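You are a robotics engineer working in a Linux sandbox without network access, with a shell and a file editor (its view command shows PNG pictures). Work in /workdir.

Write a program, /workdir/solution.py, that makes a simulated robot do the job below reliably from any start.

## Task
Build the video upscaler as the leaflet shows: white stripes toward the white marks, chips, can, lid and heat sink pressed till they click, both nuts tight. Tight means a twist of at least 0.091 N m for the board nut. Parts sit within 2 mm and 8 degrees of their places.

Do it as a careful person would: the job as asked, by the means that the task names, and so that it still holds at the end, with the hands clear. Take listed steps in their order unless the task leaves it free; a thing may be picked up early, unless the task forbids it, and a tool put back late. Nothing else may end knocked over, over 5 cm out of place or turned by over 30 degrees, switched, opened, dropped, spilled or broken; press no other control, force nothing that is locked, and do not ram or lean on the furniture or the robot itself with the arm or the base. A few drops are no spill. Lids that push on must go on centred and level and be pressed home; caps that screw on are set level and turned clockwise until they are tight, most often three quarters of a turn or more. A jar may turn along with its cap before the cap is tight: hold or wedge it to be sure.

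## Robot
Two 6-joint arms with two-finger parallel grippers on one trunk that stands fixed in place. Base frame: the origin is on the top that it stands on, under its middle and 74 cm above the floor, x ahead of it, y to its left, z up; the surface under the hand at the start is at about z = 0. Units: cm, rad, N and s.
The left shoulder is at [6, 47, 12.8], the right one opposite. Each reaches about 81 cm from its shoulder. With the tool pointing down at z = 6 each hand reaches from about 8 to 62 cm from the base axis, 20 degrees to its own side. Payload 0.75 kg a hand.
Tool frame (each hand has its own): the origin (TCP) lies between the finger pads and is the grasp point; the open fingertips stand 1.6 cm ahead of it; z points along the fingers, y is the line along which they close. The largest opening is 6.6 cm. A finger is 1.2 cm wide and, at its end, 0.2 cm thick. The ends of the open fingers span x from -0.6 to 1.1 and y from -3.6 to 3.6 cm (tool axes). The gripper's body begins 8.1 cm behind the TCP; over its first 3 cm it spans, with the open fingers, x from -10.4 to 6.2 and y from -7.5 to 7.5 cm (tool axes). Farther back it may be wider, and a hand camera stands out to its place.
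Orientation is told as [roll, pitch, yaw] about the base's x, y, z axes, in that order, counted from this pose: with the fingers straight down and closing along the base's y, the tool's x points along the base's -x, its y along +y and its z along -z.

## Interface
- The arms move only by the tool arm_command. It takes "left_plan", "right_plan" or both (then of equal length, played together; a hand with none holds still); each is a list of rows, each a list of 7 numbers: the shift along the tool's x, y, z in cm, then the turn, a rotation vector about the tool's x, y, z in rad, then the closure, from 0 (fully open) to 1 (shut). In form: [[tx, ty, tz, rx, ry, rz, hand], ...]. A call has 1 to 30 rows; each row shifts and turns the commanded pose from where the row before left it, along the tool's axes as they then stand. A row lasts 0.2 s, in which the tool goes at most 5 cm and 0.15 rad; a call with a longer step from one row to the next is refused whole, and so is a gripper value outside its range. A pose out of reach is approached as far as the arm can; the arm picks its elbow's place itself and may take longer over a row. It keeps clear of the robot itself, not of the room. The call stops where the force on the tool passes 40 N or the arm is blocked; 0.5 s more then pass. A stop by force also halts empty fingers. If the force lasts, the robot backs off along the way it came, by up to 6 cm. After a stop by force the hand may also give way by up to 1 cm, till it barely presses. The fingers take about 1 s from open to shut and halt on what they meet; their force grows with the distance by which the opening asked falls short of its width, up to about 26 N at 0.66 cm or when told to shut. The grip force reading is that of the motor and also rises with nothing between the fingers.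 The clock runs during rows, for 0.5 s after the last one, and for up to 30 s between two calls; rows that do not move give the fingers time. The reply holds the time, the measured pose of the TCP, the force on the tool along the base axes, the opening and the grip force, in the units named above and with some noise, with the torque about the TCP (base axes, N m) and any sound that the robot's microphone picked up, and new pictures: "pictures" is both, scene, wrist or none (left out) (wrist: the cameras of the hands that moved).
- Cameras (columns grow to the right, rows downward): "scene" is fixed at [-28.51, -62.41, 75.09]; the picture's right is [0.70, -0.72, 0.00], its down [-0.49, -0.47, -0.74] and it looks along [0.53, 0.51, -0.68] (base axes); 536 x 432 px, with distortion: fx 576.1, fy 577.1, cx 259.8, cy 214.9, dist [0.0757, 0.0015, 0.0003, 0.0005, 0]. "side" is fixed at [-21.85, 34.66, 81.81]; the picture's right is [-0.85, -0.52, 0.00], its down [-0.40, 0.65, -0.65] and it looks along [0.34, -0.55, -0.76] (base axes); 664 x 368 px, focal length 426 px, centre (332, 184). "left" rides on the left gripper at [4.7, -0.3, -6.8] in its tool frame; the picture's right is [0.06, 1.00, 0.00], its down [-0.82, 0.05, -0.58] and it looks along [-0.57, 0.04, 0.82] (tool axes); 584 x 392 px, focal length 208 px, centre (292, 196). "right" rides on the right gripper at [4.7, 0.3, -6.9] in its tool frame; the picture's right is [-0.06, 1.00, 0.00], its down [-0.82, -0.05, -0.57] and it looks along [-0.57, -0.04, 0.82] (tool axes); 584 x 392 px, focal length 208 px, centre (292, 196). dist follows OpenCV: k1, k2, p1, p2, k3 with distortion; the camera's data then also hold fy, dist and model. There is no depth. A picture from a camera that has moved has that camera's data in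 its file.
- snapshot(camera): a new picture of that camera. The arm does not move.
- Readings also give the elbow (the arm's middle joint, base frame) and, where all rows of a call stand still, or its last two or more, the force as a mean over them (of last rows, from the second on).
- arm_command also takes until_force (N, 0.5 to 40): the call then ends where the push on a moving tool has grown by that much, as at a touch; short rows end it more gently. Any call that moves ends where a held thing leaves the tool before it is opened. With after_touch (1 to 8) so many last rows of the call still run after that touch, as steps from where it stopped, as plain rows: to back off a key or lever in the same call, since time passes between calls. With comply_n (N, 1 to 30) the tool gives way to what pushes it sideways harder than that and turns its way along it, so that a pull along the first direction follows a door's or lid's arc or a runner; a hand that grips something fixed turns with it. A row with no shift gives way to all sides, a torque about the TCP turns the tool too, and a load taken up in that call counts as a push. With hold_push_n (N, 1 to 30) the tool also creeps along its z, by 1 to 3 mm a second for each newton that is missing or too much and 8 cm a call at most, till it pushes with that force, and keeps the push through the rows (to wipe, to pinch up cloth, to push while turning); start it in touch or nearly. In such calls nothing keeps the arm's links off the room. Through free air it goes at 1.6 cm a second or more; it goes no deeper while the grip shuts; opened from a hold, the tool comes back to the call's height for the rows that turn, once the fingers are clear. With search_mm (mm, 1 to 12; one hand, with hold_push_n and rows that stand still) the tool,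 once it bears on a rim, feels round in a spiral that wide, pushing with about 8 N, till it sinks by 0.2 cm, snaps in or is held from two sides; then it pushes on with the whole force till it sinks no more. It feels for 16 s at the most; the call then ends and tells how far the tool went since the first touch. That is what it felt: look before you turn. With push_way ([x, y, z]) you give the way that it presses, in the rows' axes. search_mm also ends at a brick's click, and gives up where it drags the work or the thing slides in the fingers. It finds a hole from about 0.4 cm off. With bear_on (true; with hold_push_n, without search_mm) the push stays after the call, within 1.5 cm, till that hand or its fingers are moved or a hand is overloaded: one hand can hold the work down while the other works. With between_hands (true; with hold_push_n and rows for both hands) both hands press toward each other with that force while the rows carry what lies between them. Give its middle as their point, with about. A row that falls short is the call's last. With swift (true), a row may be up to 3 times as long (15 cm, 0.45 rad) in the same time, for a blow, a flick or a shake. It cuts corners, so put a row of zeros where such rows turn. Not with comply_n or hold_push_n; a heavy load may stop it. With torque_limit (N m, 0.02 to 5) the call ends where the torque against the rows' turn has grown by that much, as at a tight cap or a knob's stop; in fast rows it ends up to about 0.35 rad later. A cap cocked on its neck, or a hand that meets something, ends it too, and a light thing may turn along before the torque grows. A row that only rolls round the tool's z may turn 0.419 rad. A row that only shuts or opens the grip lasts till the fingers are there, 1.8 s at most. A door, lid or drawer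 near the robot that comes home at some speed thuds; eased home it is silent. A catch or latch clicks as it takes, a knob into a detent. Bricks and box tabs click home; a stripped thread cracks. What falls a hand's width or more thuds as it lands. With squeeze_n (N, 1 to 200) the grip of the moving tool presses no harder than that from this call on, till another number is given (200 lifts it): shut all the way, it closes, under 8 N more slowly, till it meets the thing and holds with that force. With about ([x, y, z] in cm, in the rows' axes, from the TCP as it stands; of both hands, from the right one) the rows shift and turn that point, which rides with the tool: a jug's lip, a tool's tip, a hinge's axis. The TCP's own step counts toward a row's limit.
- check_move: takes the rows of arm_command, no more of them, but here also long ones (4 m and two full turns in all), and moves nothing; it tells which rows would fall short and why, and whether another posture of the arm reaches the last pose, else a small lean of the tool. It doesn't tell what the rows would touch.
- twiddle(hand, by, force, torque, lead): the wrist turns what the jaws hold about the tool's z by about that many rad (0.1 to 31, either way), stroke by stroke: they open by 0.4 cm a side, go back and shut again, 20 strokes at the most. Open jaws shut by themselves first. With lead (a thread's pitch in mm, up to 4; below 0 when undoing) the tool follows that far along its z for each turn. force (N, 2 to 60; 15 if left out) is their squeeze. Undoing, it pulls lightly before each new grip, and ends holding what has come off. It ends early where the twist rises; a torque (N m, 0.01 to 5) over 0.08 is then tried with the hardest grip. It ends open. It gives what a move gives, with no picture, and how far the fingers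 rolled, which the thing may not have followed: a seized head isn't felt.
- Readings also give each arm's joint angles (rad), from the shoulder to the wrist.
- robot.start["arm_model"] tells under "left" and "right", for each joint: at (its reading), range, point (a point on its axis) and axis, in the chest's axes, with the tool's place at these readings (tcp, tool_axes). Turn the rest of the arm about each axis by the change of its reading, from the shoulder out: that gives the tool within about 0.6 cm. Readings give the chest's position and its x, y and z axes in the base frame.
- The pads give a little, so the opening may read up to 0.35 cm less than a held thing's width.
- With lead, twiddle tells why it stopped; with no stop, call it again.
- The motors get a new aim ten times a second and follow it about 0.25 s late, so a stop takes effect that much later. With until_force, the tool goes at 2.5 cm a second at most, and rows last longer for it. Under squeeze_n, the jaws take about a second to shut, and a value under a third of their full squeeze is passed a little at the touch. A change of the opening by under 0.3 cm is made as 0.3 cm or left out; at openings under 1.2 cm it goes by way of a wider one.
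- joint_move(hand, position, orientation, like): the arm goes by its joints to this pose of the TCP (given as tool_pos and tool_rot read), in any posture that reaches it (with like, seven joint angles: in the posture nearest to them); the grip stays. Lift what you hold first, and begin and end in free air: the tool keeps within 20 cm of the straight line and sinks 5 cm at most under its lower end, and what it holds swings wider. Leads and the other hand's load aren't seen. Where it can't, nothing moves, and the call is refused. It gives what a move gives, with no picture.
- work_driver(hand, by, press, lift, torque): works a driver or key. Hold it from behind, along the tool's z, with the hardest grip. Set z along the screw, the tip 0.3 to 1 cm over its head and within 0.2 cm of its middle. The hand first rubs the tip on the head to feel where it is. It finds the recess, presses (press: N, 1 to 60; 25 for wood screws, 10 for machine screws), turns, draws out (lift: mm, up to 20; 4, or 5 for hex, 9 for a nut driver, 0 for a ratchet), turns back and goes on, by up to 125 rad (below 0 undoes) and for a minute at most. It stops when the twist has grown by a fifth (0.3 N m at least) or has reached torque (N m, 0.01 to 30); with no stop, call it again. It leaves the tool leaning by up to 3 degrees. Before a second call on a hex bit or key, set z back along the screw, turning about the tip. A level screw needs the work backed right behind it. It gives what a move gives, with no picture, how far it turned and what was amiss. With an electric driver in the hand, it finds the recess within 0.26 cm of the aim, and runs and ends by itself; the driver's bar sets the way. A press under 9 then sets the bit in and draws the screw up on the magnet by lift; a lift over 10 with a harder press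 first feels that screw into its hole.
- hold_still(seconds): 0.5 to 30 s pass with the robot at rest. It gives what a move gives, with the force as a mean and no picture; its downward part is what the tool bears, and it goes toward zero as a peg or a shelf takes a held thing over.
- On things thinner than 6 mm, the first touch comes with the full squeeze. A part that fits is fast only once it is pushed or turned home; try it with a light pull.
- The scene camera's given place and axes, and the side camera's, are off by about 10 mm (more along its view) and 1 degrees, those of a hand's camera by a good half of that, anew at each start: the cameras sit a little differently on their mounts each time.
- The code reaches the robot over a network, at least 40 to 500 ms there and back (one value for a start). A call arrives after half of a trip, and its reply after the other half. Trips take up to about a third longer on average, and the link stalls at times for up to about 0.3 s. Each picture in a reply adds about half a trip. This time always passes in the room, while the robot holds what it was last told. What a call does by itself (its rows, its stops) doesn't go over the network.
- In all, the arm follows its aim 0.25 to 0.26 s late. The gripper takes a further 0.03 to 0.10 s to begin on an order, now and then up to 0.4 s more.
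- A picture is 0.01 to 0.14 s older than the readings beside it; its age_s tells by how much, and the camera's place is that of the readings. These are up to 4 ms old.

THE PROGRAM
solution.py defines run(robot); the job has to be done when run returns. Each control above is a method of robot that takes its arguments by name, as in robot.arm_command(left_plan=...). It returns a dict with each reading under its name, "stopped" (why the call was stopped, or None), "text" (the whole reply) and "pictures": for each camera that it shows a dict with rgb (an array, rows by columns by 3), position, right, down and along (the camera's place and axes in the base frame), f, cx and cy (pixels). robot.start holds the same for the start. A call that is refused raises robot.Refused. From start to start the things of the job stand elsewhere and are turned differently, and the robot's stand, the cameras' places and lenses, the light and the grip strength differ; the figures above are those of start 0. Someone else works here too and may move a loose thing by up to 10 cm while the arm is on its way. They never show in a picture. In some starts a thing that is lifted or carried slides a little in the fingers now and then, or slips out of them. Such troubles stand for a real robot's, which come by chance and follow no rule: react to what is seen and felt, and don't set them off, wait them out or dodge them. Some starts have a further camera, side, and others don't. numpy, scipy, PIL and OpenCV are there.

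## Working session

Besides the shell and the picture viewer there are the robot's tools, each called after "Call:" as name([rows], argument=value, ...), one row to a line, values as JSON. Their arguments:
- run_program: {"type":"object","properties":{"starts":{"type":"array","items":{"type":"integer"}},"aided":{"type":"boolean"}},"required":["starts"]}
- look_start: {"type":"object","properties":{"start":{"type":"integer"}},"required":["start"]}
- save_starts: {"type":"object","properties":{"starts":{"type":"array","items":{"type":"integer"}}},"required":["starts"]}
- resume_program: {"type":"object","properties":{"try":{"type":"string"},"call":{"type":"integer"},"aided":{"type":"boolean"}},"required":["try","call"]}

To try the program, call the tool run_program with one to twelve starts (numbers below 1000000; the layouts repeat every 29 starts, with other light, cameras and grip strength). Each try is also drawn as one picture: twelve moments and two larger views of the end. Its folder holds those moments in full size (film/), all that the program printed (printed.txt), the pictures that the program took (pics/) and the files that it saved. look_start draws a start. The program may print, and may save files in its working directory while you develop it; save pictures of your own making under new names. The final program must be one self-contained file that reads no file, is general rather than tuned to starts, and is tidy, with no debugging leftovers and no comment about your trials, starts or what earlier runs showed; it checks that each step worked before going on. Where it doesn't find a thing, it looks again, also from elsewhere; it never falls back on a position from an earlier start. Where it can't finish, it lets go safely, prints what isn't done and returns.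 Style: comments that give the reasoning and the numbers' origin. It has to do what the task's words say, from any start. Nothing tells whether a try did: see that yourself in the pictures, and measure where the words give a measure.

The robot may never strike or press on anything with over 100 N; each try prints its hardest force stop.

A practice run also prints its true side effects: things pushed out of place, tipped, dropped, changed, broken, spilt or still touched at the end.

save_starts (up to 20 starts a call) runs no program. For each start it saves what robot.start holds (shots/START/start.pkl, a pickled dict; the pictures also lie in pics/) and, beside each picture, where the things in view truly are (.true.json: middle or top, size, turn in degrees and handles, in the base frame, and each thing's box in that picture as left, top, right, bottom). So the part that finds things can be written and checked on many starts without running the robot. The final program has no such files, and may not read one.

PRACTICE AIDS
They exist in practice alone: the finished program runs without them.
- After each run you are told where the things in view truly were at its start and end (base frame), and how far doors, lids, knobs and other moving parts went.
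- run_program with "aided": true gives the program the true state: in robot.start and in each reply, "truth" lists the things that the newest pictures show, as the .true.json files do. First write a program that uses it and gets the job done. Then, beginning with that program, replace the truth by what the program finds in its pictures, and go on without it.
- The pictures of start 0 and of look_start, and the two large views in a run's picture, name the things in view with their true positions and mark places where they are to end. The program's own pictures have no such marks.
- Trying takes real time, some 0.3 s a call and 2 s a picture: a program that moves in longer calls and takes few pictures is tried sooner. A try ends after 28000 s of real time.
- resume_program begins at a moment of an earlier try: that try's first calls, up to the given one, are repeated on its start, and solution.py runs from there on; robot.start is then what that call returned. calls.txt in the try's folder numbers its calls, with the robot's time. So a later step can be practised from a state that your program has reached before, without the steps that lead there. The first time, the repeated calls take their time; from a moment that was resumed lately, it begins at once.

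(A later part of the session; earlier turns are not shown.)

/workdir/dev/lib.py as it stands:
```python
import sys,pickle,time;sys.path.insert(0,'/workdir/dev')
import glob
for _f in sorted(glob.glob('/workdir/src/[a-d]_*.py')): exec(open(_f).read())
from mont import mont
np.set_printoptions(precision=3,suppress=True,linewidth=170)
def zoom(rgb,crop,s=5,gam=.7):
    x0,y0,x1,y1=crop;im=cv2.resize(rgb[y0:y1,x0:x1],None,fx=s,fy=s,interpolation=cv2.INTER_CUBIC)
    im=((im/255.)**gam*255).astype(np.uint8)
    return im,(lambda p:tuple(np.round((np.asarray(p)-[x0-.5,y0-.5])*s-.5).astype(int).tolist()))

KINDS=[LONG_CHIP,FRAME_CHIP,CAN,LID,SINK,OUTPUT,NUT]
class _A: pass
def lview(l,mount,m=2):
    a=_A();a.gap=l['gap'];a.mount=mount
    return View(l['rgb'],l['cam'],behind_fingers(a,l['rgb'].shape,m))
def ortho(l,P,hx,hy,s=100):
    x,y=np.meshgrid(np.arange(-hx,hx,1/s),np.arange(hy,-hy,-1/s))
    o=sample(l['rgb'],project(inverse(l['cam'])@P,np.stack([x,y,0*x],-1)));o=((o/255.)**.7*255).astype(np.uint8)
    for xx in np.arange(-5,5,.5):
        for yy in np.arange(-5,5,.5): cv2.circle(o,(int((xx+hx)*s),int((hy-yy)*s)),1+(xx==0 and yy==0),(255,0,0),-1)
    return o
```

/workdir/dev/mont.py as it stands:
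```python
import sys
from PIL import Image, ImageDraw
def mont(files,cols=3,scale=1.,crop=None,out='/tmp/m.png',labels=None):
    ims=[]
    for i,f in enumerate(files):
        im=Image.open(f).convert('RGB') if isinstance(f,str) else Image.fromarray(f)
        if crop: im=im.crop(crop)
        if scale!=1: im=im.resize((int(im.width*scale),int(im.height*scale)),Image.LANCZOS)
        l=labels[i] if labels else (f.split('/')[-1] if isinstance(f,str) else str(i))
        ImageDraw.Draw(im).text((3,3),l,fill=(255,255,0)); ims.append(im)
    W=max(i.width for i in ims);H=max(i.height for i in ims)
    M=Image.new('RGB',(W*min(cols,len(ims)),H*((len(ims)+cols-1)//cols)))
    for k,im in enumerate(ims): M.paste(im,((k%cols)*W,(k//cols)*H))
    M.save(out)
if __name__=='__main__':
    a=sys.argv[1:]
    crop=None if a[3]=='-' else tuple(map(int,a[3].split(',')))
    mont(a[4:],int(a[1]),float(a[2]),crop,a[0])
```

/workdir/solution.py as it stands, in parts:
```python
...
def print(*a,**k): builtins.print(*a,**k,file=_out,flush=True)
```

```bash
cd /workdir && ls -l --time-style=full-iso runs/022_start*/{solution.py,log.pkl} | cut -c24-; cut -c1-200 runs/022_start9/dbg.txt | head -48; cat > /tmp/a.py <<'E'
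exec(open('dev/lib.py').read())
L,B,W,off,mount=pickle.load(open('runs/022_start3/log.pkl','rb'))
ix=[i for i,l in enumerate(L) if l['tag'].startswith('frame')]
mont([L[i]['rgb'] for i in ix],5,1.9,crop=(210,90,370,250),out='/tmp/m.png')
for i in ix: print(i,L[i]['t'],[(u['centre'],u['yaw'],u['tilt']) for u in L[i]['truth'] if u['name'].startswith('frame')])
E
python /tmp/a.py
```

```text
t 42031388 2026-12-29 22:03:31.331621670 +0000 runs/022_start3/log.pkl
t    51466 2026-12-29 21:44:08.540011153 +0000 runs/022_start3/solution.py
t 24116751 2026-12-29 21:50:28.215588639 +0000 runs/022_start9/log.pkl
t    51466 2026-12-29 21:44:08.290801925 +0000 runs/022_start9/solution.py
find_board 34 [13.8    9.621  1.797 -0.007 -0.01  -1.611]
fingers [-0.036  0.015  0.074 -0.    -0.     0.006]
survey 7 0.13 0.68 [ 0.     0.004  0.    -0.004 -0.023  0.007] [ 0.078 -0.251  0.177  0.004  0.01  -0.001] [13.804 10.112  1.4   -0.    -0.    -1.611]
cramped 11.517453099168359 0.40075789129249983 3.0 [ 3. -9.  0.]
  board 42 [-0.026 -0.004 -0.007 -0.003 -0.001  0.001]
  down 14 45|2) (9 2 134|1) (2 5 123|1) (4 7 109|3) (1 -2 87|1) (-4 0 82|3) (-2 0 73|2) (-4 -2 61|2) (-4 -3 47|2) (-5 -3 32|2) (-6 3 20|2) (8 4 9|2) (7 -4 -8|2) [-4. -1. -7.]
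slide gap 2.59
find_board 54 [16.206  1.523  1.39  -0.002  0.003 -1.548]
== long scaler chip 70.3
 cand long scaler chip 0.79 [ 16.5 -16. ] -84 | 0.76 [ 16.5 -15.9] -84 | 0.76 [ 16.5 -16.1] -84 | 0.66 [ 11.8 -15.3] 94 | 0.66 [ 11.8 -15.2] 94
 measure 0.86 0.78 [ 16.585 -15.894   1.55 ] -83.6
 measure 0.86 0.78 [ 16.559 -15.873   1.55 ] -83.5
  down 12 2) (11 -2 130|0) (12 -4 120|2) (-2 6 111|3) (-4 7 108|2) (-6 -3 84|1) (-7 -2 80|2) (0 7 70|2) (4 8 60|2) (4 12 42|2) (4 1 31|2) (4 -9 19|1) (5 -7 2|2) [ 2. -1.  1.]
 pick z 1.62 closing [ 0.059 -0.028 -0.002] held [-0.002 -0.022  0.054 -0.     0.002 -0.001] 0.76 1.41
  board 22 [-0.027  0.006 -0.007 -0.002  0.    -0.002]
  in hand [0.005 0.001 0.002] 0.64 1.41
  down 16 115|1) (1 -5 85|2) (8 -7 78|1) (8 -3 75|1) (5 -2 74|2) (6 0 72|1) (6 5 71|0) (6 4 49|1) (0 -3 33|1) (1 -1 30|2) (-1 1 24|10) (-1 1 24|10) (-1 1 23|11) [-8.  3.  6.]
  board 23 [-0.041  0.039  0.009 -0.003  0.     0.001]
  down 35 -2 0 114|2) (-1 -2 102|2) (-1 3 101|1) (-2 8 92|1) (-1 -3 61|1) (-3 0 49|1) (-1 -3 41|1) (0 0 39|1) (-1 -1 26|1) (-3 3 17|1) (-2 5 14|10) (-1 6 14|11) [-16.   2.  -5.]
   EXTRA 150.5 snap None
  press  (2 6 13|10) (2 6 13|12) (6 6 9|15) (7 7 7|18) 0.04 [-0.14  1.31 23.65] 1
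== frame store chip 153.8
 cand frame store chip 0.82 [ 11.9 -15.5] -84 | 0.81 [  9.7 -21. ] -84 | 0.80 [  7.3 -16. ] -84 | 0.77 [  9.7 -20.6] -84 | 0.77 [  7.3 -16. ] -84
 measure 0.88 0.83 [ 11.958 -15.39    1.55 ] -83.7
 measure 0.86 0.82 [ 11.949 -15.389   1.55 ] -83.5
  down 13 8|1) (-5 3 126|2) (3 5 121|2) (4 -1 103|1) (4 -2 95|2) (6 2 79|3) (4 4 63|3) (0 4 47|3) (-4 9 38|2) (-1 0 24|2) (-2 -3 12|2) (-3 -1 6|2) (-3 -2 -14|2) [ 5. -0. -3.]
 pick z 1.55 closing [-0.01  -0.035  0.004] held [-0.008 -0.     0.178  0.004  0.001 -0.001] 0.85 1.48
  board 19 [-0.008  0.013 -0.    -0.003  0.001  0.002]
  in hand [0.01  0.001 0.007] 0.8 1.48
  down 16  127|2) (-13 2 110|2) (-7 -6 88|2) (4 -6 88|1) (5 -6 86|0) (5 -7 71|1) (4 -2 55|1) (4 12 52|1) (0 4 30|2) (0 3 18|2) (0 3 17|5) (0 4 17|9) (0 4 17|10) [-4. -5. -2.]
  board 21 [-0.003 -0.015  0.016 -0.002  0.    -0.002]
  down 32 3 99|1) (2 -3 87|1) (1 -2 82|2) (2 -6 63|2) (1 -6 62|1) (2 1 61|1) (2 1 60|2) (-1 10 54|1) (-1 8 39|2) (0 4 20|2) (-1 4 17|2) (-1 6 13|8) (-1 6 12|10) [-26.   6.   2.]
   EXTRA 230.1 snap None
  press  (0 5 12|9) (0 6 12|10) (1 6 11|13) 0.03 [ 0.76  3.07 19.4 ] 1
== frame store chip 233.4
 cand frame store chip 0.82 [ 11.9 -15.5] -84 | 0.81 [  9.7 -21. ] -84 | 0.80 [  7.3 -16. ] -84 | 0.77 [  9.7 -20.6] -84 | 0.77 [  7.3 -16. ] -84
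 measure 0.80 0.81 [  9.985 -21.068   1.55 ] -83.0
 measure 0.78 0.75 [  9.912 -20.705   1.55 ] -83.0
  down 15 5 -3 138|1) (-6 -12 119|2) (-6 -3 110|2) (-2 -2 105|2) (0 8 90|2) (0 11 87|1) (9 4 69|1) (11 3 54|2) (-2 0 44|2) (-4 4 30|2) (-2 -2 18|3) (-1 -10 4|2) [1. 1. 1.]
 pick z 2.48 closing [ 0.063  0.015 -0.063] held [-0.04   0.032  0.031 -0.003 -0.001 -0.063] 0.72 1.18
  board 23 [ 0.016 -0.003 -0.006 -0.004  0.001  0.001]
  in hand [0.    0.011 0.001] 0.69 1.18
  down 19 27 9 174|14) (26 8 174|14) (24 8 173|15) (18 9 171|16) (17 9 171|17) (17 8 170|18) (15 8 170|18) (13 8 166|19) (13 8 166|20) (0 6 162|19) (0 6 163|21) [-36.  14.  45.]
  board 23 [-0.028  0.002 -0.    -0.003  0.     0.001]
  in hand [-0.137  0.021  0.01 ] 0.71 1.18
  down 17  236|2) (0 2 218|2) (-3 0 209|2) (-3 5 207|2) (-2 11 204|2) (-1 3 186|2) (0 -1 163|2) (0 -1 163|6) (0 3 162|8) (2 2 158|11) (2 2 158|10) (-1 3 154|13) [-7.  2.  1.]
  board 23 [ 0.001 -0.002  0.021 -0.004  0.001 -0.001]
  in hand [-0.172  0.015  0.011] 0.75 1.18
18 158.2 [([17.1, -19.2, 1.2], -89.0, 0), ([12.5, -19.3, 1.2], -89.0, 0)]
19 160.9 [([17.1, -19.2, 1.2], -89.0, 0), ([12.5, -19.3, 1.2], -89.0, 0)]
20 175.1 [([17.1, -19.2, 1.2], -89.0, 0), ([12.6, -19.3, 1.2], -89.0, 0)]
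21 180.6 [([17.3, -19.2, 1.2], -89.0, 0), ([18.8, 6.6, 3.8], -88.0, 0)]
22 198.1 [([17.3, -19.2, 1.2], -89.0, 0), ([18.7, 6.9, 2.2], -80.0, 0)]
23 249.8 [([17.3, -19.2, 1.2], -89.0, 0), ([18.8, 6.9, 2.2], -80.0, 0)]
24 252.5 [([17.3, -19.2, 1.2], -89.0, 0), ([18.8, 6.9, 2.2], -80.0, 0)]
25 267.6 [([17.3, -19.2, 1.2], -90.0, 0), ([18.8, 6.9, 2.2], -80.0, 0)]
26 273.3 [([14.8, 6.4, 3.7], -88.0, 1), ([18.8, 6.9, 2.2], -80.0, 0)]
27 290.9 [([14.6, 6.8, 2.2], -91.0, 0), ([18.8, 6.9, 2.2], -80.0, 0)]
```

View /tmp/m.png

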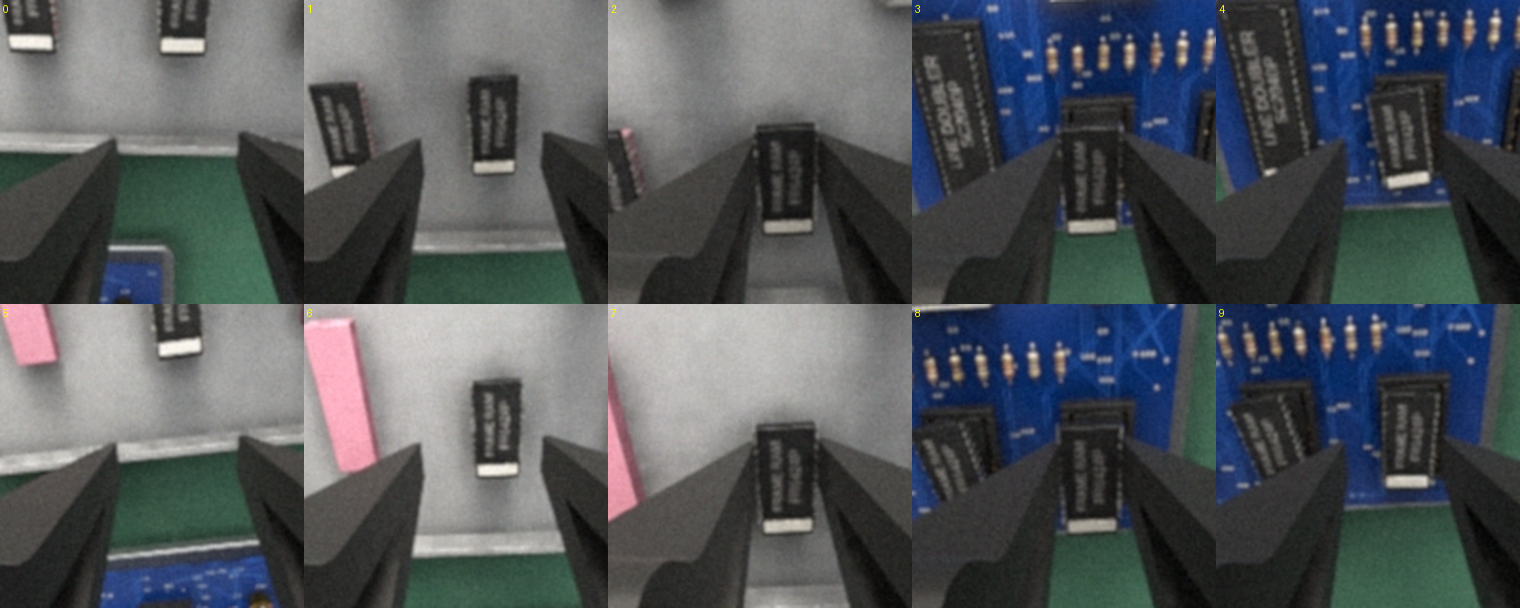

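```bash
cd /workdir; ls; cat mk.sh; wc -l src/*; cat src/a_geo.py; cat src/c_arm.py
```

```text
dev
mk.sh
pics
runs
shots
solution.py
src
start0
# dev build: keeps the #DBG lines;  "sh mk.sh final" strips them
if [ "$1" = final ]; then cat src/[a-e]_*.py | grep -v '#DBG' > solution.py; else cat src/[a-e]_*.py "$@" > solution.py; fi
  118 src/a_geo.py
  214 src/b_see.py
  242 src/c_arm.py
  183 src/d_parts.py
  342 src/e_job.py
 1099 total
from dataclasses import dataclass

import cv2
import numpy as np
from scipy.optimize import least_squares
from scipy.spatial.transform import Rotation
from scipy.special import expit

# ------------------------------------------------------------------------------------ geometry
# A pose is a 4 x 4 matrix; a twist is (shift in cm, rotation vector in rad).


def pose(place=(0, 0, 0), turn=(0, 0, 0)):
    m = np.eye(4)
    m[:3, :3] = cv2.Rodrigues(np.array(turn, float))[0]
    m[:3, 3] = place
    return m


def from_twist(v):
    return pose(v[:3], v[3:6])


def to_twist(m):
    return np.r_[m[:3, 3], Rotation.from_matrix(m[:3, :3]).as_rotvec()]


def inverse(m):
    out = np.eye(4)
    out[:3, :3] = m[:3, :3].T
    out[:3, 3] = -m[:3, :3].T @ m[:3, 3]
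    return out


def carry(m, points):
    return np.asarray(points, float) @ m[:3, :3].T + m[:3, 3]


def level(x, y, z, yaw=0.0):
    return pose((x, y, z), (0, 0, yaw))


def yaw_of(m):
    return np.arctan2(m[1, 0], m[0, 0])


def shifted(m, by):
    """The pose moved along the base axes."""
    return pose(by) @ m


def moved(m, twist):
    """The pose moved, and turned on the spot, by a twist along the base axes."""
    out = pose(turn=twist[3:]) @ m
    out[:3, 3] = m[:3, 3] + twist[:3]
    return out


def gap_between(target, now):
    """The twist, along the base axes, that takes one pose to another."""
    turn = Rotation.from_matrix(target[:3, :3] @ now[:3, :3].T).as_rotvec()
    return np.r_[target[:3, 3] - now[:3, 3], turn]


DOWN = pose(turn=(0, np.pi, 0))  # the tool's axes at roll = pitch = yaw = 0


def read_pose(reply, side):
    m = pose(reply[side + "_tool_pos"])
    m[:3, :3] = Rotation.from_euler("xyz", reply[side + "_tool_rot"]).as_matrix() @ DOWN[:3, :3]
    return m


class Chain:
    """Kinematics of one arm, from the robot's own model of it."""

    JOINTS = [0, 1, 3, 4, 5, 6]  # the third of the seven readings is a dummy

    def __init__(self, start, side):
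        model, chest = start["arm_model"][side], np.array(start["chest position"])
        self.at = np.array(model["at"])[self.JOINTS]
        self.limits = np.array(model["range"])[self.JOINTS]
        self.points = np.array(model["point"])[self.JOINTS] + chest
        axes = np.array(model["axis"])[self.JOINTS]
        self.axes = axes / np.linalg.norm(axes, axis=1, keepdims=True)
        self.tool = pose(model["tcp"] + chest)
        self.tool[:3, :3] = Rotation.from_matrix(np.transpose(model["tool_axes"])).as_matrix()

    def links(self, q):
        out = [np.eye(4)]
        for axis, point, angle in zip(self.axes, self.points, q - self.at):
            step = pose(turn=axis * angle)
            step[:3, 3] = point - step[:3, :3] @ point
            out.append(out[-1] @ step)
        return out

    def forward(self, q):
        return self.links(q)[-1] @ self.tool

    def jacobian(self, q):
        links = self.links(q)
        tcp = (links[-1] @ self.tool)[:3, 3]
        axes = np.array([m[:3, :3] @ a for m, a in zip(links, self.axes)])
        points = np.array([carry(m, p) for m, p in zip(links, self.points)])
        return np.r_[np.cross(axes, tcp - points).T, axes.T]

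    def solve(self, target, q):
        """The joint angles near q that give the pose, or None where it is out of reach."""
        q = np.array(q, float)
        for _ in range(40):
            step = np.linalg.solve(self.jacobian(q), gap_between(target, self.forward(q)))
            size = np.abs(step).max()
            if size < 1e-6:
                return q
            q += step * min(1.0, 0.3 / size)
        return None


# -------------------------------------------------------------------------------------- moving
OPENING = 6.6  # cm, the fingers wide open
TIP = 1.6  # cm from the TCP to the fingertips
MOUNT = from_twist([4.651, 0.264, -6.868, -0.468, -0.498, 1.576])  # the camera, as drawn
# How far each joint's aim must lead it, either way, before friction lets it follow (rad).
STICK = np.array([0.003, 0.017, 0.008, 0.005, 0.003, 0.002])
SAG = np.array([0.0, 0.020, 0.007, 0.0, 0.002, 0.0])  # how far its weight pulls each joint down
STIFF = np.array([150, 300, 330, 40, 120, 40])  # N m per rad
STEP = 0.13  # cm; the motors' aims ignore changes of less than a millimetre


LOG=[];TAG=[""] #DBG
class Trouble(Exception):
    """A step did not work."""


class Arm:
    """One arm. Poses given to it are true ones: it allows for the joints' offsets."""

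    def __init__(self, robot, side):
        self.robot, self.side = robot, side
        self.chain = Chain(robot.start, side)
        self.offsets, self.mount = np.zeros(6), MOUNT
        self.closure = 0.0
        self.clicks = 0
        self.take(robot.start)
        self.aim = self.chain.forward(self.q)

    def take(self, reply):
        """Notes a reply's readings. The pose is told more finely than the joint angles."""
        self.reply = reply
        coarse = np.array(reply[self.side + "_joint angles"])[Chain.JOINTS]
        fine = self.chain.solve(read_pose(reply, self.side), coarse)
        self.q = coarse if fine is None else fine
        if reply.get('heard') or reply.get('stopped'): print('   EXTRA',reply['time_s'],reply.get('heard'),reply.get('stopped')) #DBG
        self.clicks += "snap" in str(reply.get("heard"))
        self.gap = reply[self.side + "_finger_gap"]
        self.force = np.array(reply.get(self.side + "_mean force", reply[self.side + "_ft_force"]))
        return reply

    @property
    def tool(self):
        return self.chain.forward(self.q + self.offsets)

    @property
    def camera(self):
        return self.tool @ self.mount

    def joints_for(self, target, near=None):
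        q = self.chain.solve(target, (self.q if near is None else near) + self.offsets)
        if q is None:
            raise Trouble("a pose is out of reach")
        return q - self.offsets

    def rows(self, *aims, pace=4.5):
        """Rows that lead from the present aim through others, at most `pace` cm and 0.14 rad each."""
        rows = []
        for start, aim in zip((self.aim, *aims), aims):
            turn = to_twist(inverse(start) @ aim)[3:]
            shift = aim[:3, 3] - start[:3, 3]
            n = int(max(np.linalg.norm(shift) / pace, np.linalg.norm(turn) / 0.14)) + 1
            axes = [(start @ pose(turn=turn * k / n))[:3, :3] for k in range(n)]
            rows += [[*(a.T @ shift / n), *(turn / n), self.closure] for a in axes]
        return rows

    def play(self, rows, **options):
        for k in range(0, len(rows), 30):
            plan = [[float(v) for v in row] for row in rows[k:k + 30]]
            self.take(self.robot.arm_command(**{self.side + "_plan": plan}, **options))
            if self.reply["stopped"]:
                self.aim = self.chain.forward(self.q)
                return False
            for row in plan:
                self.aim = self.aim @ from_twist(row)
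        return True

    def rest(self, rows=1):
        return [[0, 0, 0, 0, 0, 0, self.closure]] * rows

    def aim_at(self, q, way):
        """The aim that brings the joints to q against their weight and friction, moving this way."""
        reach = np.linalg.norm(self.chain.forward(q)[:2, 3] - self.chain.points[0, :2])
        grow = np.array([1, reach / 50, 1, 1, 1, 1])  # the shoulder's load grows with the reach
        return self.chain.forward(q + grow * (np.clip(way / 0.002, -1, 1) * STICK - SAG))

    def travel(self, *targets, pace=3.0):
        """Goes along straight lines, to within about 0.3 cm."""
        q, aims = self.q, []
        for start, target in zip((self.tool, *targets), targets):
            twist = gap_between(target, start)
            n = int(max(np.linalg.norm(twist[:3]) / pace, np.linalg.norm(twist[3:]) / 0.1)) + 1
            for k in range(1, n + 1):
                before, q = q, self.joints_for(moved(start, twist * k / n), q)
                if not aims:
                    aims.append(self.aim_at(before, q - before))
                aims.append(self.aim_at(q, q - before))
        return self.play(self.rows(*aims))

    def jump(self, target):
        q = self.joints_for(target)
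        aim = self.chain.forward(q)
        rot = Rotation.from_matrix(aim[:3, :3] @ DOWN[:3, :3]).as_euler("xyz")
        self.take(self.robot.joint_move(hand=self.side, position=aim[:3, 3].tolist(),
                                        orientation=rot.tolist(), like=np.insert(q, 2, 0).tolist()))
        self.aim = aim

    def nudge(self, twist):
        return self.play(self.rows(moved(self.aim, twist), pace=0.5))

    def push(self, newtons):
        """Bears down that much harder, straight down: each joint is bent by its share."""
        q = self.chain.solve(self.aim, self.q)
        torque = -self.chain.jacobian(self.q)[2] / 100 * newtons
        return self.play(self.rows(self.chain.forward(q + torque / STIFF), pace=0.3) + self.rest(2))

    def descend(self, goal, end, touch):
        """Steps down over a pose to the height `end` above it, or till something bears the hand.

        Joints that keep moving one way follow far more finely than joints that hunt, so the hand
        is steered while it sinks. A halt only counts below the height `touch`. Returns the height.
        """
        outward = np.r_[goal[:2, 3] - self.chain.points[0, :2], 0]
        outward /= np.linalg.norm(outward)
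        lag, forces = 0.0, []
        s='' #DBG
        for step in range(60):
            error = gap_between(goal, self.tool)
            height = -error[2]
            s+=' (%d %d %d|%.0f)'%(round(100*np.cross(outward,error[:3])[2]),round(-100*outward@error[:3]),round(100*height),self.force[2]) #DBG
            forces.append(self.force[2])
            borne = self.force[2] - np.median(forces[:5])
            if height < end + 0.05 or lag > 0.9 or (lag > 0.4 and borne > 4) or borne > 12:
                break
            # The arm gives way outward as it sticks and slips, so that error is met more gently.
            error[:3] = 0.9 * error[:3] - 0.4 * outward * (outward @ error[:3])
            error[2] = -STEP
            error[3:] *= 0.8 if step < 4 else 0.0
            if not self.nudge(error):
                break
            sunk = height - (self.tool[2, 3] - goal[2, 3])
            lag = max(0.0, lag + STEP - sunk) if height < touch else 0.0
        print('  down',step,s[-150:],np.round(gap_between(goal,self.tool)[3:]*1000)) #DBG
        return self.tool[2, 3] - goal[2, 3]

    def rise(self, by, pace=0.5):
        return self.travel(shifted(self.tool, (0, 0, by)), pace=pace)

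    def roll(self, angle, step, **options):
        """Turns the hand clockwise about its own axis."""
        n = int(np.ceil(abs(angle) / step))
        return self.play([[0, 0, 0, 0, 0, angle / n, self.closure]] * n, **options)

    def twist(self):
        """The torque that holds the hand back from turning clockwise; the mean of six readings."""
        readings = []
        for _ in range(6):
            self.play(self.rest(1))
            readings.append(self.reply[self.side + "_moment"][2])
        return np.mean(readings)

    def grip(self, gap):
        self.closure = float(np.clip(1 - gap / OPENING, 0, 1))
        self.play(self.rest(1))

    def look(self):
        self.play(self.rest(1), pictures="wrist")
        rgb = self.reply["pictures"][self.side]["rgb"]
        LOG.append(dict(tag=TAG[0], rgb=rgb, q=self.q, cam=self.camera, tool=self.tool, gap=self.gap, truth=self.reply.get("truth"), t=self.reply["time_s"], mount=self.mount)) #DBG
        return View(rgb, self.camera, behind_fingers(self, rgb.shape, 2))


def hand_at(x, y, z, yaw, lean=0.0):
    """The tool with its fingertips' middle at a point, leaning away from its camera's side."""
    return level(x, y, z, yaw) @ DOWN @ pose(turn=(0, -lean, 0)) @ pose((0, 0, -TIP))


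def calibrate(arm, views, board):
    """Fits the joints' offsets, the camera's mount and the board's place to pads seen.

    Each view is (joint readings, pads, their pixels). Returns the board and the rms miss in px.
    """
    def unpack(x):
        return x[:6], MOUNT @ from_twist(x[6:12]), level(x[12], x[13], BOARD_TOP, x[14])

    def misses(x):
        offsets, mount, place = unpack(x)
        out = [project(inverse(arm.chain.forward(q + offsets) @ mount) @ place, PAD_POINTS[pads])
               - pixels for q, pads, pixels in views]
        return np.r_[np.concatenate(out).ravel(), x[:12] / spread]

    spread = np.array([0.003] + [0.05] * 5 + [1.0] * 3 + [0.05] * 3)
    x = np.r_[arm.offsets, to_twist(inverse(MOUNT) @ arm.mount), board[:2, 3], yaw_of(board)]
    fit = least_squares(misses, x, x_scale="jac")
    arm.offsets, arm.mount, board = unpack(fit.x)
    return board, np.sqrt(np.mean(fit.fun[:-12] ** 2))


def finger_edges(gap):
    """The outline of both fingertips as the hand camera sees it, in the tool's frame."""
    sides = []
    for s in (-1, 1):
        y = s * (gap / 2 + 0.02)
        sides += [edge((-0.19, y, TIP), (-0.39, y, -2.0), (-1, 0, 0), trim=0.3),
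                  edge((-0.19, y, TIP), (0.87, y, TIP), (0, -s, 1), 0.05, 0.15),
                  edge((0.87, y + s * 0.05, TIP), (1.38, y + s * 1.24, -1.0), (1, 0, 0), trim=0.3)]
    return np.concatenate(sides)


def behind_fingers(arm, shape, margin):
    """The pixels that the fingers cover: their tips' outline, drawn on to the picture's rim."""
    mask = np.zeros(shape[:2], np.uint8)
    for s in (-1, 1):
        y = s * arm.gap / 2
        far, near, out, back = project(inverse(arm.mount), [
            (-0.19, y, TIP), (0.87, y, TIP), (1.38, y + s * 1.24, -1.0), (-0.39, y, -2.0)])
        bend = near + 1.5 * (out - near)
        corners = [far, near, bend, bend + (s * 300, -10), bend + (s * 300, 300),
                   far + 6 * (back - far)]
        cv2.fillPoly(mask, [np.round(corners).astype(np.int32)], 1)
    return cv2.dilate(mask, np.ones((2 * margin + 1,) * 2, np.uint8))


def square_fingers(arm, pictures):
    """Finds the last joint's offset, which only shows in how the fingers lie in the picture.

    The fingers are grey and the bench and board are not, so they stand out in the mean colour
    strength of some pictures. Returns the share of their outline that was found.
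    """
    colour = np.mean([np.ptp(rgb, axis=2) for rgb in pictures], axis=0).astype(np.float32)
    edges, hand = finger_edges(arm.gap), np.eye(4)
    for reach in (14, 8, 4, 2):
        pixels, normals, fall = find_edges(-colour, inverse(arm.mount) @ hand, edges, reach)
        good = fall > 2
        hand, miss = fit_pose(arm.mount, hand, np.eye(4), [0.1, 0.1, 0.1, 0.001, 0.001, 0.1],
                              edges[good, 0], pixels[good], normals[good], reach / 4)
    roll = yaw_of(hand)
    arm.offsets[5] += roll
    arm.mount = level(0, 0, 0, -roll) @ arm.mount
    print('fingers',to_twist(hand)) #DBG
    return np.sum(np.abs(miss) < 1) / len(edges)
```

```bash
cd /workdir; cat src/e_job.py
```

```text
# ----------------------------------------------------------------------------------------- job
@dataclass
class Step:
    """A part's place: its top's middle in the board's frame when it is home (cm)."""
    kind: Kind
    place: tuple
    rim: float  # how much higher it stands where it has missed its seat and rests on top
    entered: float  # below this height it has found its seat
    clicks: bool = True


STEPS = [Step(LONG_CHIP, (-5.0, 4.0, 0.8), 0.44, 0.3),
         Step(FRAME_CHIP, (-6.2, 0.0, 0.8), 0.44, 0.3),
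         Step(FRAME_CHIP, (-6.2, -4.0, 0.8), 0.44, 0.3),
         Step(CAN, (-0.4, -4.2, 1.0), 0.31, 0.2),
         Step(LID, (-0.2, -0.2, 0.8), 0.74, 0.4),
         Step(SINK, (1.4, 4.2, 2.3), 1.81, 0.8),
         Step(OUTPUT, (6.8, 0.0, 2.3), 0.73, 0.15, False),
         Step(NUT, (6.8, 4.4, 2.16), 0.61, 0.68, False),
         Step(NUT, (6.8, -4.4, 2.16), 0.61, 0.68, False)]
TRAY_FLOOR = 0.4  # cm above the bench
CLEAR = 4.7  # cm above the bench: what is carried this high passes over all parts
FLAT = [0.3, 0.3, 0, 0, 0, 0.1]  # a fit of place and turn alone
AHEAD = np.pi / 2  # the hand's yaw with its camera toward the right shoulder


def over(part, height, back=0.0, off_axis=0.3):
    """The hand over a part, the middle of its fingertips (0.3 cm off its axis) at that height."""
    return part @ hand_at(off_axis - back, 0, height, np.pi)


def cross_sights(views, poses):
    """Corrects the guessed height of a part to where two cameras' lines of sight meet."""
    rays = [p[:3, 3] - v.camera[:3, 3] for v, p in zip(views, poses)]
    first, second = (ray / ray[2] for ray in rays)
    apart = first - second
    return shifted(poses[1], second * (apart @ (poses[1] - poses[0])[:3, 3]) / (apart @ apart))


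class Builder:
    def __init__(self, robot):
        self.robot, self.arm = robot, Arm(robot, "right")
        self.board = None
        self.scans, self.ruled_out = [], []

    def go(self, target, clear=CLEAR):
        """Goes up, across and down, the fingertips at least `clear` above the bench between."""
        top = max(clear + TIP, target[2, 3])
        self.arm.travel(*[shifted(p, (0, 0, max(0, top - p[2, 3]))) for p in (self.arm.tool, target)],
                        target)

    # ---- the board

    def make_room(self):
        """Takes the left hand away where it starts over the work, and the right one there."""
        left = Arm(self.robot, "left")
        if left.tool[1, 3] < 30:
            left.play(left.rows(left.chain.forward(left.q + [0, -0.3, 0.2, 0, 0, 0])))
            left.travel(hand_at(26, 42, 26, 0))
        self.arm.travel(hand_at(18, -25, 18, AHEAD))

    def find_board(self):
        for x, y in ((17, 1), (17, 7), (17, -6), (21, 3), (14, 10), (15, -12)):
            self.go(hand_at(x, y, 13, AHEAD))
            view = self.arm.look()
            board, pads, pixels = search_board(view.rgb, view.camera, (x, y), 12)
            print('find_board',len(pads),to_twist(board)) #DBG
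            if len(pads) >= 14:
                self.board = board
                return view, pads, pixels
        raise Trouble("the board is not to be seen")

    def survey(self):
        """Finds the board and, with its pads as marks, how the arm and its camera really stand."""
        arm = self.arm
        view, pads, pixels = self.find_board()
        sights, pictures = [(arm.q, pads, pixels)], [view.rgb]
        x, y = max(self.board[0, 3], 16), min(self.board[1, 3], 4)
        for dx, dy, z, yaw, lean in ((0, 0, 7, 0, 0), (-2, -4, 6, 0.5, 0.25), (4, -4, 7, -0.5, -0.25),
                                     (4, -8, 12, 0, 0.35), (-2, -9, 6, -0.3, 0), (3, -1, 9, 0.7, -0.3)):
            arm.travel(hand_at(x + dx, y + dy, z, AHEAD + yaw, lean))
            view = arm.look()
            pictures.append(view.rgb)
            _, pads, pixels = fit_board(view.rgb, view.camera, self.board, [1, 1, 1, 0.05, 0.05, 0.05])
            if len(pads) < 20:
                _, pads, pixels = search_board(view.rgb, view.camera, self.board[:2, 3], 3)
            if len(pads) >= 14:
                sights.append((arm.q, pads, pixels))
            self.board, miss = calibrate(arm, sights, self.board)
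        found = square_fingers(arm, pictures)
        print('survey',len(sights),round(miss,2),round(found,2),arm.offsets,to_twist(inverse(MOUNT)@arm.mount),to_twist(self.board)) #DBG
        if len(sights) < 5 or miss > 0.5:
            raise Trouble("the pictures of the board do not agree")

    def see_board(self):
        """Takes a picture and brings the board's pose up to date."""
        view = self.arm.look()
        flat = level(*self.board[:2, 3], BOARD_TOP, yaw_of(self.board))
        board, pads, _ = fit_board(view.rgb, view.camera, flat, [0.5, 0.5, 0.05, 0.003, 0.003, 0.05])
        print('  board',len(pads),to_twist(inverse(flat)@board)) #DBG
        if len(pads) < 7:
            back = self.arm.tool
            self.find_board()
            self.go(back, back[2, 3] + 3)
            return self.arm.look()
        self.board = board
        return view

    def scan(self, places):
        self.scans, self.ruled_out = [], []
        self.arm.closure = 0.0
        for x, y in places:
            self.go(hand_at(x, y, 13, AHEAD))
            self.scans.append(self.arm.look())

    def roomy_shift(self):
        """The least shift over bare bench that brings all seats well within the arm's range."""
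        middle, yaw, step = self.board[:2, 3], yaw_of(self.board), 0.5
        grid = bench_grid(middle, 24, 0, step)
        free = draw([(slab(10.6, 7.6), 1)], 24, step, yaw) > 0
        for view in self.scans:
            pixels = project(inverse(view.camera), grid)
            r, g, b = cv2.split(sample(colour(view.rgb), pixels))
            free |= inside(view.rgb, pixels) & (g - np.maximum(r, b) > 0.05 * (g + 20))
        blocked = correlate([np.float32(~free)], [draw([(slab(10.5, 7.5), 1)], 14, step, yaw)])
        shifts = bench_grid((0, 0), 10, 0, step)
        seats = (carry(self.board, [s.place for s in STEPS]) + shifts[:, :, None])[..., :2]
        # Beyond 55 cm from the shoulder the elbow is nearly straight; the gripper needs 9 cm
        # from the trunk's axis, and 3 more allow for the joints' offsets.
        far = np.linalg.norm(seats - self.arm.chain.points[0, :2], axis=-1).max(axis=-1) - 55
        near = 12.5 - np.linalg.norm(seats, axis=-1).min(axis=-1)
        cramped = np.maximum(far, 0) + np.maximum(near, 0)
        if cramped[20, 20] < 1.2:
            return None
        cost = cramped + 0.1 * np.linalg.norm(shifts, axis=-1) + 0.05 * blocked
        best = np.unravel_index(cost.argmin(), cost.shape)
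        print('cramped',cramped[20,20],cramped[best],blocked[best],shifts[best]) #DBG
        return shifts[best]

    def slide_board(self, shift, width, top):
        """Slides the board by the header or by the jack block, which stand at the same place."""
        arm = self.arm
        arm.closure = 1 - (width + 1.6) / OPENING
        self.go(over(self.board @ level(6.8, 0, top), 2.0))
        self.see_board()
        grasp = over(self.board @ level(6.8, 0, top), -0.45)
        arm.travel(shifted(grasp, (0, 0, 1.5)), pace=1)
        arm.descend(grasp, 0, 0.6)
        arm.grip(0)
        if abs(arm.gap - width) < 0.4:
            arm.travel(shifted(arm.tool, shift), pace=0.4)
            self.board = shifted(self.board, shift)
        print('slide gap',arm.gap) #DBG
        arm.grip(width + 1.6)
        arm.rise(2)

    # ---- the parts

    def candidates(self, kind):
        turns = np.arange(0, 2 * np.pi / kind.symmetry, 0.15) if kind.symmetry else [0.0]
        found = []
        for view in self.scans:
            middle = (*view.camera[:2, 3] + (0, 4), TRAY_FLOOR + kind.stand + kind.tall)
            found += search_part(kind, view, middle, 16, turns, 0.1)
        found = [f for f in sorted(found, key=lambda f: -f[0]) if f[0] > 0.55]
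        print(' cand',kind.name,' | '.join('%.2f %s %d'%(s,P[:2,3].round(1),np.degrees(yaw_of(P))) for s,P in found[:5])) #DBG
        return [part for _, part in found]

    def handy(self, kind, part):
        """The same pose of a symmetric part, told so that the hand need turn least."""
        off = yaw_of(part) + AHEAD
        if not kind.symmetry:
            return part @ level(0, 0, 0, -off)
        period = 2 * np.pi / kind.symmetry
        return part @ level(0, 0, 0, -period * np.round(off / period))

    def measure(self, kind, part):
        """Looks closely from two places. Returns the part's pose, or None if it is not there."""
        views, poses = [], []
        self.arm.closure = 1 - (kind.width + 1.6) / OPENING
        for back, height in ((3.5, 3.6), (0.0, 2.0)):
            self.go(over(part, height, back), min(CLEAR, part[2, 3] + height))
            views.append(self.arm.look())
            turns = yaw_of(part) + np.arange(-0.25, 0.26, 0.05) * (kind.symmetry > 0)
            likeness, part = search_part(kind, views[-1], part[:3, 3], 1.2, np.unique(turns), 0.05)[0]
            part, explained = fit_part(kind, views[-1:], part, FLAT)
            print(' measure %.2f %.2f'%(likeness,explained),part[:3,3],round(np.degrees(yaw_of(part)),1)) #DBG
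            if likeness < 0.65:
                return None
            poses.append(part)
        return cross_sights(views, poses)

    def find(self, kind):
        for places in (None, TRAY_SIGHTS, WIDE_SIGHTS):
            if places:
                self.scan(places)
            tries = 0
            for part in self.candidates(kind):
                on_board = np.all(np.abs((inverse(self.board) @ part)[:2, 3]) < (10.5, 7.5))
                if on_board or any(np.linalg.norm(part[:2, 3] - p) < 1.5 for p in self.ruled_out):
                    continue
                self.ruled_out.append(part[:2, 3])
                part = self.measure(kind, self.handy(kind, part))
                if part is not None:
                    return part
                tries += 1
                if tries == (3 if places else 1):
                    break
        raise Trouble("the %s is not to be seen" % kind.name)

    def pick(self, kind, part):
        """Takes a part and lifts it. Returns its pose in the tool's frame."""
        arm = self.arm
        grasp = over(part, -kind.depth, off_axis=0.3 if kind.symmetry else 0.0)
        arm.travel(shifted(grasp, (0, 0, 1.4)), pace=1)
        arm.descend(grasp, 0, kind.depth + 0.15)
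        arm.grip(0)
        part2, explained = fit_part(kind, [arm.look()], part, FLAT)
        held = inverse(arm.tool) @ part2
        print(' pick z %.2f'%part[2,3],'closing',to_twist(inverse(part)@part2)[[0,1,5]],'held',to_twist(inverse(part)@grasp@held),round(explained,2),arm.gap) #DBG
        if abs(arm.gap - kind.width) > 0.3:
            raise Trouble("the %s is not in the fingers" % kind.name)
        arm.rise(1)
        return held

    def insert(self, step, held):
        """Carries a part to its seat and lowers it till it has entered."""
        arm, kind = self.arm, step.kind
        below = kind.tall - kind.depth
        for dx, dy in ((0, 0), (0, 0), (0, 0.05), (0, -0.05), (0.07, 0), (-0.07, 0), (0, 0.1), (0, -0.1)):
            hover = self.board @ level(*step.place) @ level(0, 0, step.rim + 1.5) @ inverse(held)
            far = np.linalg.norm(hover[:2, 3] - arm.tool[:2, 3]) > 1
            self.go(hover, CLEAR + below if far else 0)
            if abs(arm.gap - kind.width) > 0.3:
                raise Trouble("the %s fell from the fingers" % kind.name)
            view = self.see_board()
            now, explained = fit_part(kind, [view], arm.tool @ held, [0.3, 0.05, 0, 0, 0, 0.03])
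            print('  in hand',to_twist(inverse(arm.tool@held)@now)[[0,1,5]],round(explained,2),arm.gap) #DBG
            goal = self.board @ level(*step.place) @ level(dx, dy, 0) @ inverse(held)
            if arm.descend(goal, -0.1, step.rim + 0.15) < step.entered:
                return
            arm.rise(0.8)
        raise Trouble("the %s does not enter its seat" % kind.name)

    def press(self, step):
        """Presses a part home with the shut fingertips."""
        arm, kind = self.arm, step.kind
        arm.grip(kind.width + 1.0)
        arm.rise(kind.depth + 1.5)
        self.see_board()
        arm.grip(0)
        home, clicks = over(self.board @ level(*step.place), 0), arm.clicks
        arm.descend(home, -0.1, step.entered + 0.15)
        s='' #DBG
        for _ in range(14):
            if not arm.push(3) or arm.clicks > clicks or arm.force[2] > 32:
                break
            s+=' (%d %d %d|%.0f)'%(*np.round(-gap_between(home,arm.tool)[:3]*100),arm.force[2]) #DBG
        arm.push(2)
        height = arm.tool[2, 3] - home[2, 3]
        print('  press',s[-100:],round(height,2),arm.force,arm.clicks-clicks) #DBG
        arm.rise(2)

    def tighten(self, step):
        """Screws the held nut down stroke by stroke, till its twist is well above the least."""
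        arm = self.arm
        arm.roll(STROKE / 2, 0.2)
        idle = arm.twist()
        arm.push(-3)
        best, creeps = 0.0, 0
        for stroke in range(26):
            arm.grip(2.3)
            arm.roll(-STROKE, 0.4)
            arm.grip(0)
            if abs(arm.gap - NUT.width) > 0.3:
                raise Trouble("the nut is not on its stud")
            end = arm.q[5] + STROKE
            if arm.roll(STROKE, 0.2, torque_limit=0.06):
                continue
            while arm.q[5] < end - 0.1 and best < 0.13:
                arm.roll(0.12, 0.12)
                best = max(best, arm.twist() - idle)
                print('  creep',stroke,round(end-arm.q[5],2),round(best,3),round(idle,3)) #DBG
            if best >= 0.13:
                break
            arm.roll(end - arm.q[5], 0.2)
        arm.grip(2.5)
        print('  nut',stroke,-gap_between(over(self.board@level(*step.place),-NUT.depth,0,0),arm.tool)) #DBG
        arm.rise(2.5)
        arm.jump(over(self.board @ level(*step.place), 4))

    def build(self):
        self.make_room()
        TAG[0]='survey' #DBG
        self.survey()
        TAG[0]='scan' #DBG
        self.scan(TRAY_SIGHTS)
        for _ in range(2):
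            shift = self.roomy_shift()
            if shift is not None:
                self.slide_board(shift, 2.6, 0.8)
                self.find_board()
        for step in STEPS:
            TAG[0]=step.kind.name;print('==',step.kind.name,self.arm.reply['time_s']) #DBG
            for attempt in range(4):
                try:
                    held = self.pick(step.kind, self.find(step.kind))
                    self.insert(step, held)
                    if step.kind is NUT:
                        self.tighten(step)
                    elif step.clicks:
                        self.press(step)
                    else:
                        self.arm.grip(step.kind.width + 1.0)
                        self.arm.rise(2.5)
                    break
                except Trouble as trouble:
                    print(trouble)
                    self.arm.look();print('  TRUTH',[(u['centre'],u['yaw'],u['tilt']) for u in self.arm.reply.get('truth',[]) if u['name']==step.kind.name]) #DBG
                    if 'enter' in str(trouble): raise #DBG
                    self.arm.grip(OPENING)
            else:
                raise Trouble("gave up")
        self.go(hand_at(17, -3, 14, AHEAD))
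        self.arm.look() #DBG


STROKE = 2.4
TRAY_SIGHTS = [(14, -7), (13, -15), (13, -22), (13, -29)]
WIDE_SIGHTS = [(22, -28), (4, -28), (22, -18), (6, -18), (17, 2), (17, 10)]


def run(robot):
    np.set_printoptions(precision=3,suppress=True,linewidth=200) #DBG
    builder = Builder(robot)
    try:
        builder.build()
    except Trouble as trouble:
        print("Not finished:", trouble)
    finally: #DBG
        import pickle;pickle.dump((LOG,builder.board,None,builder.arm.offsets,builder.arm.mount),open('log.pkl','wb')) #DBG
        print('\n'*3+'.'*6000+'\nEND',builder.arm.reply['time_s'],TAG[0]) if 0 else None #DBG
```

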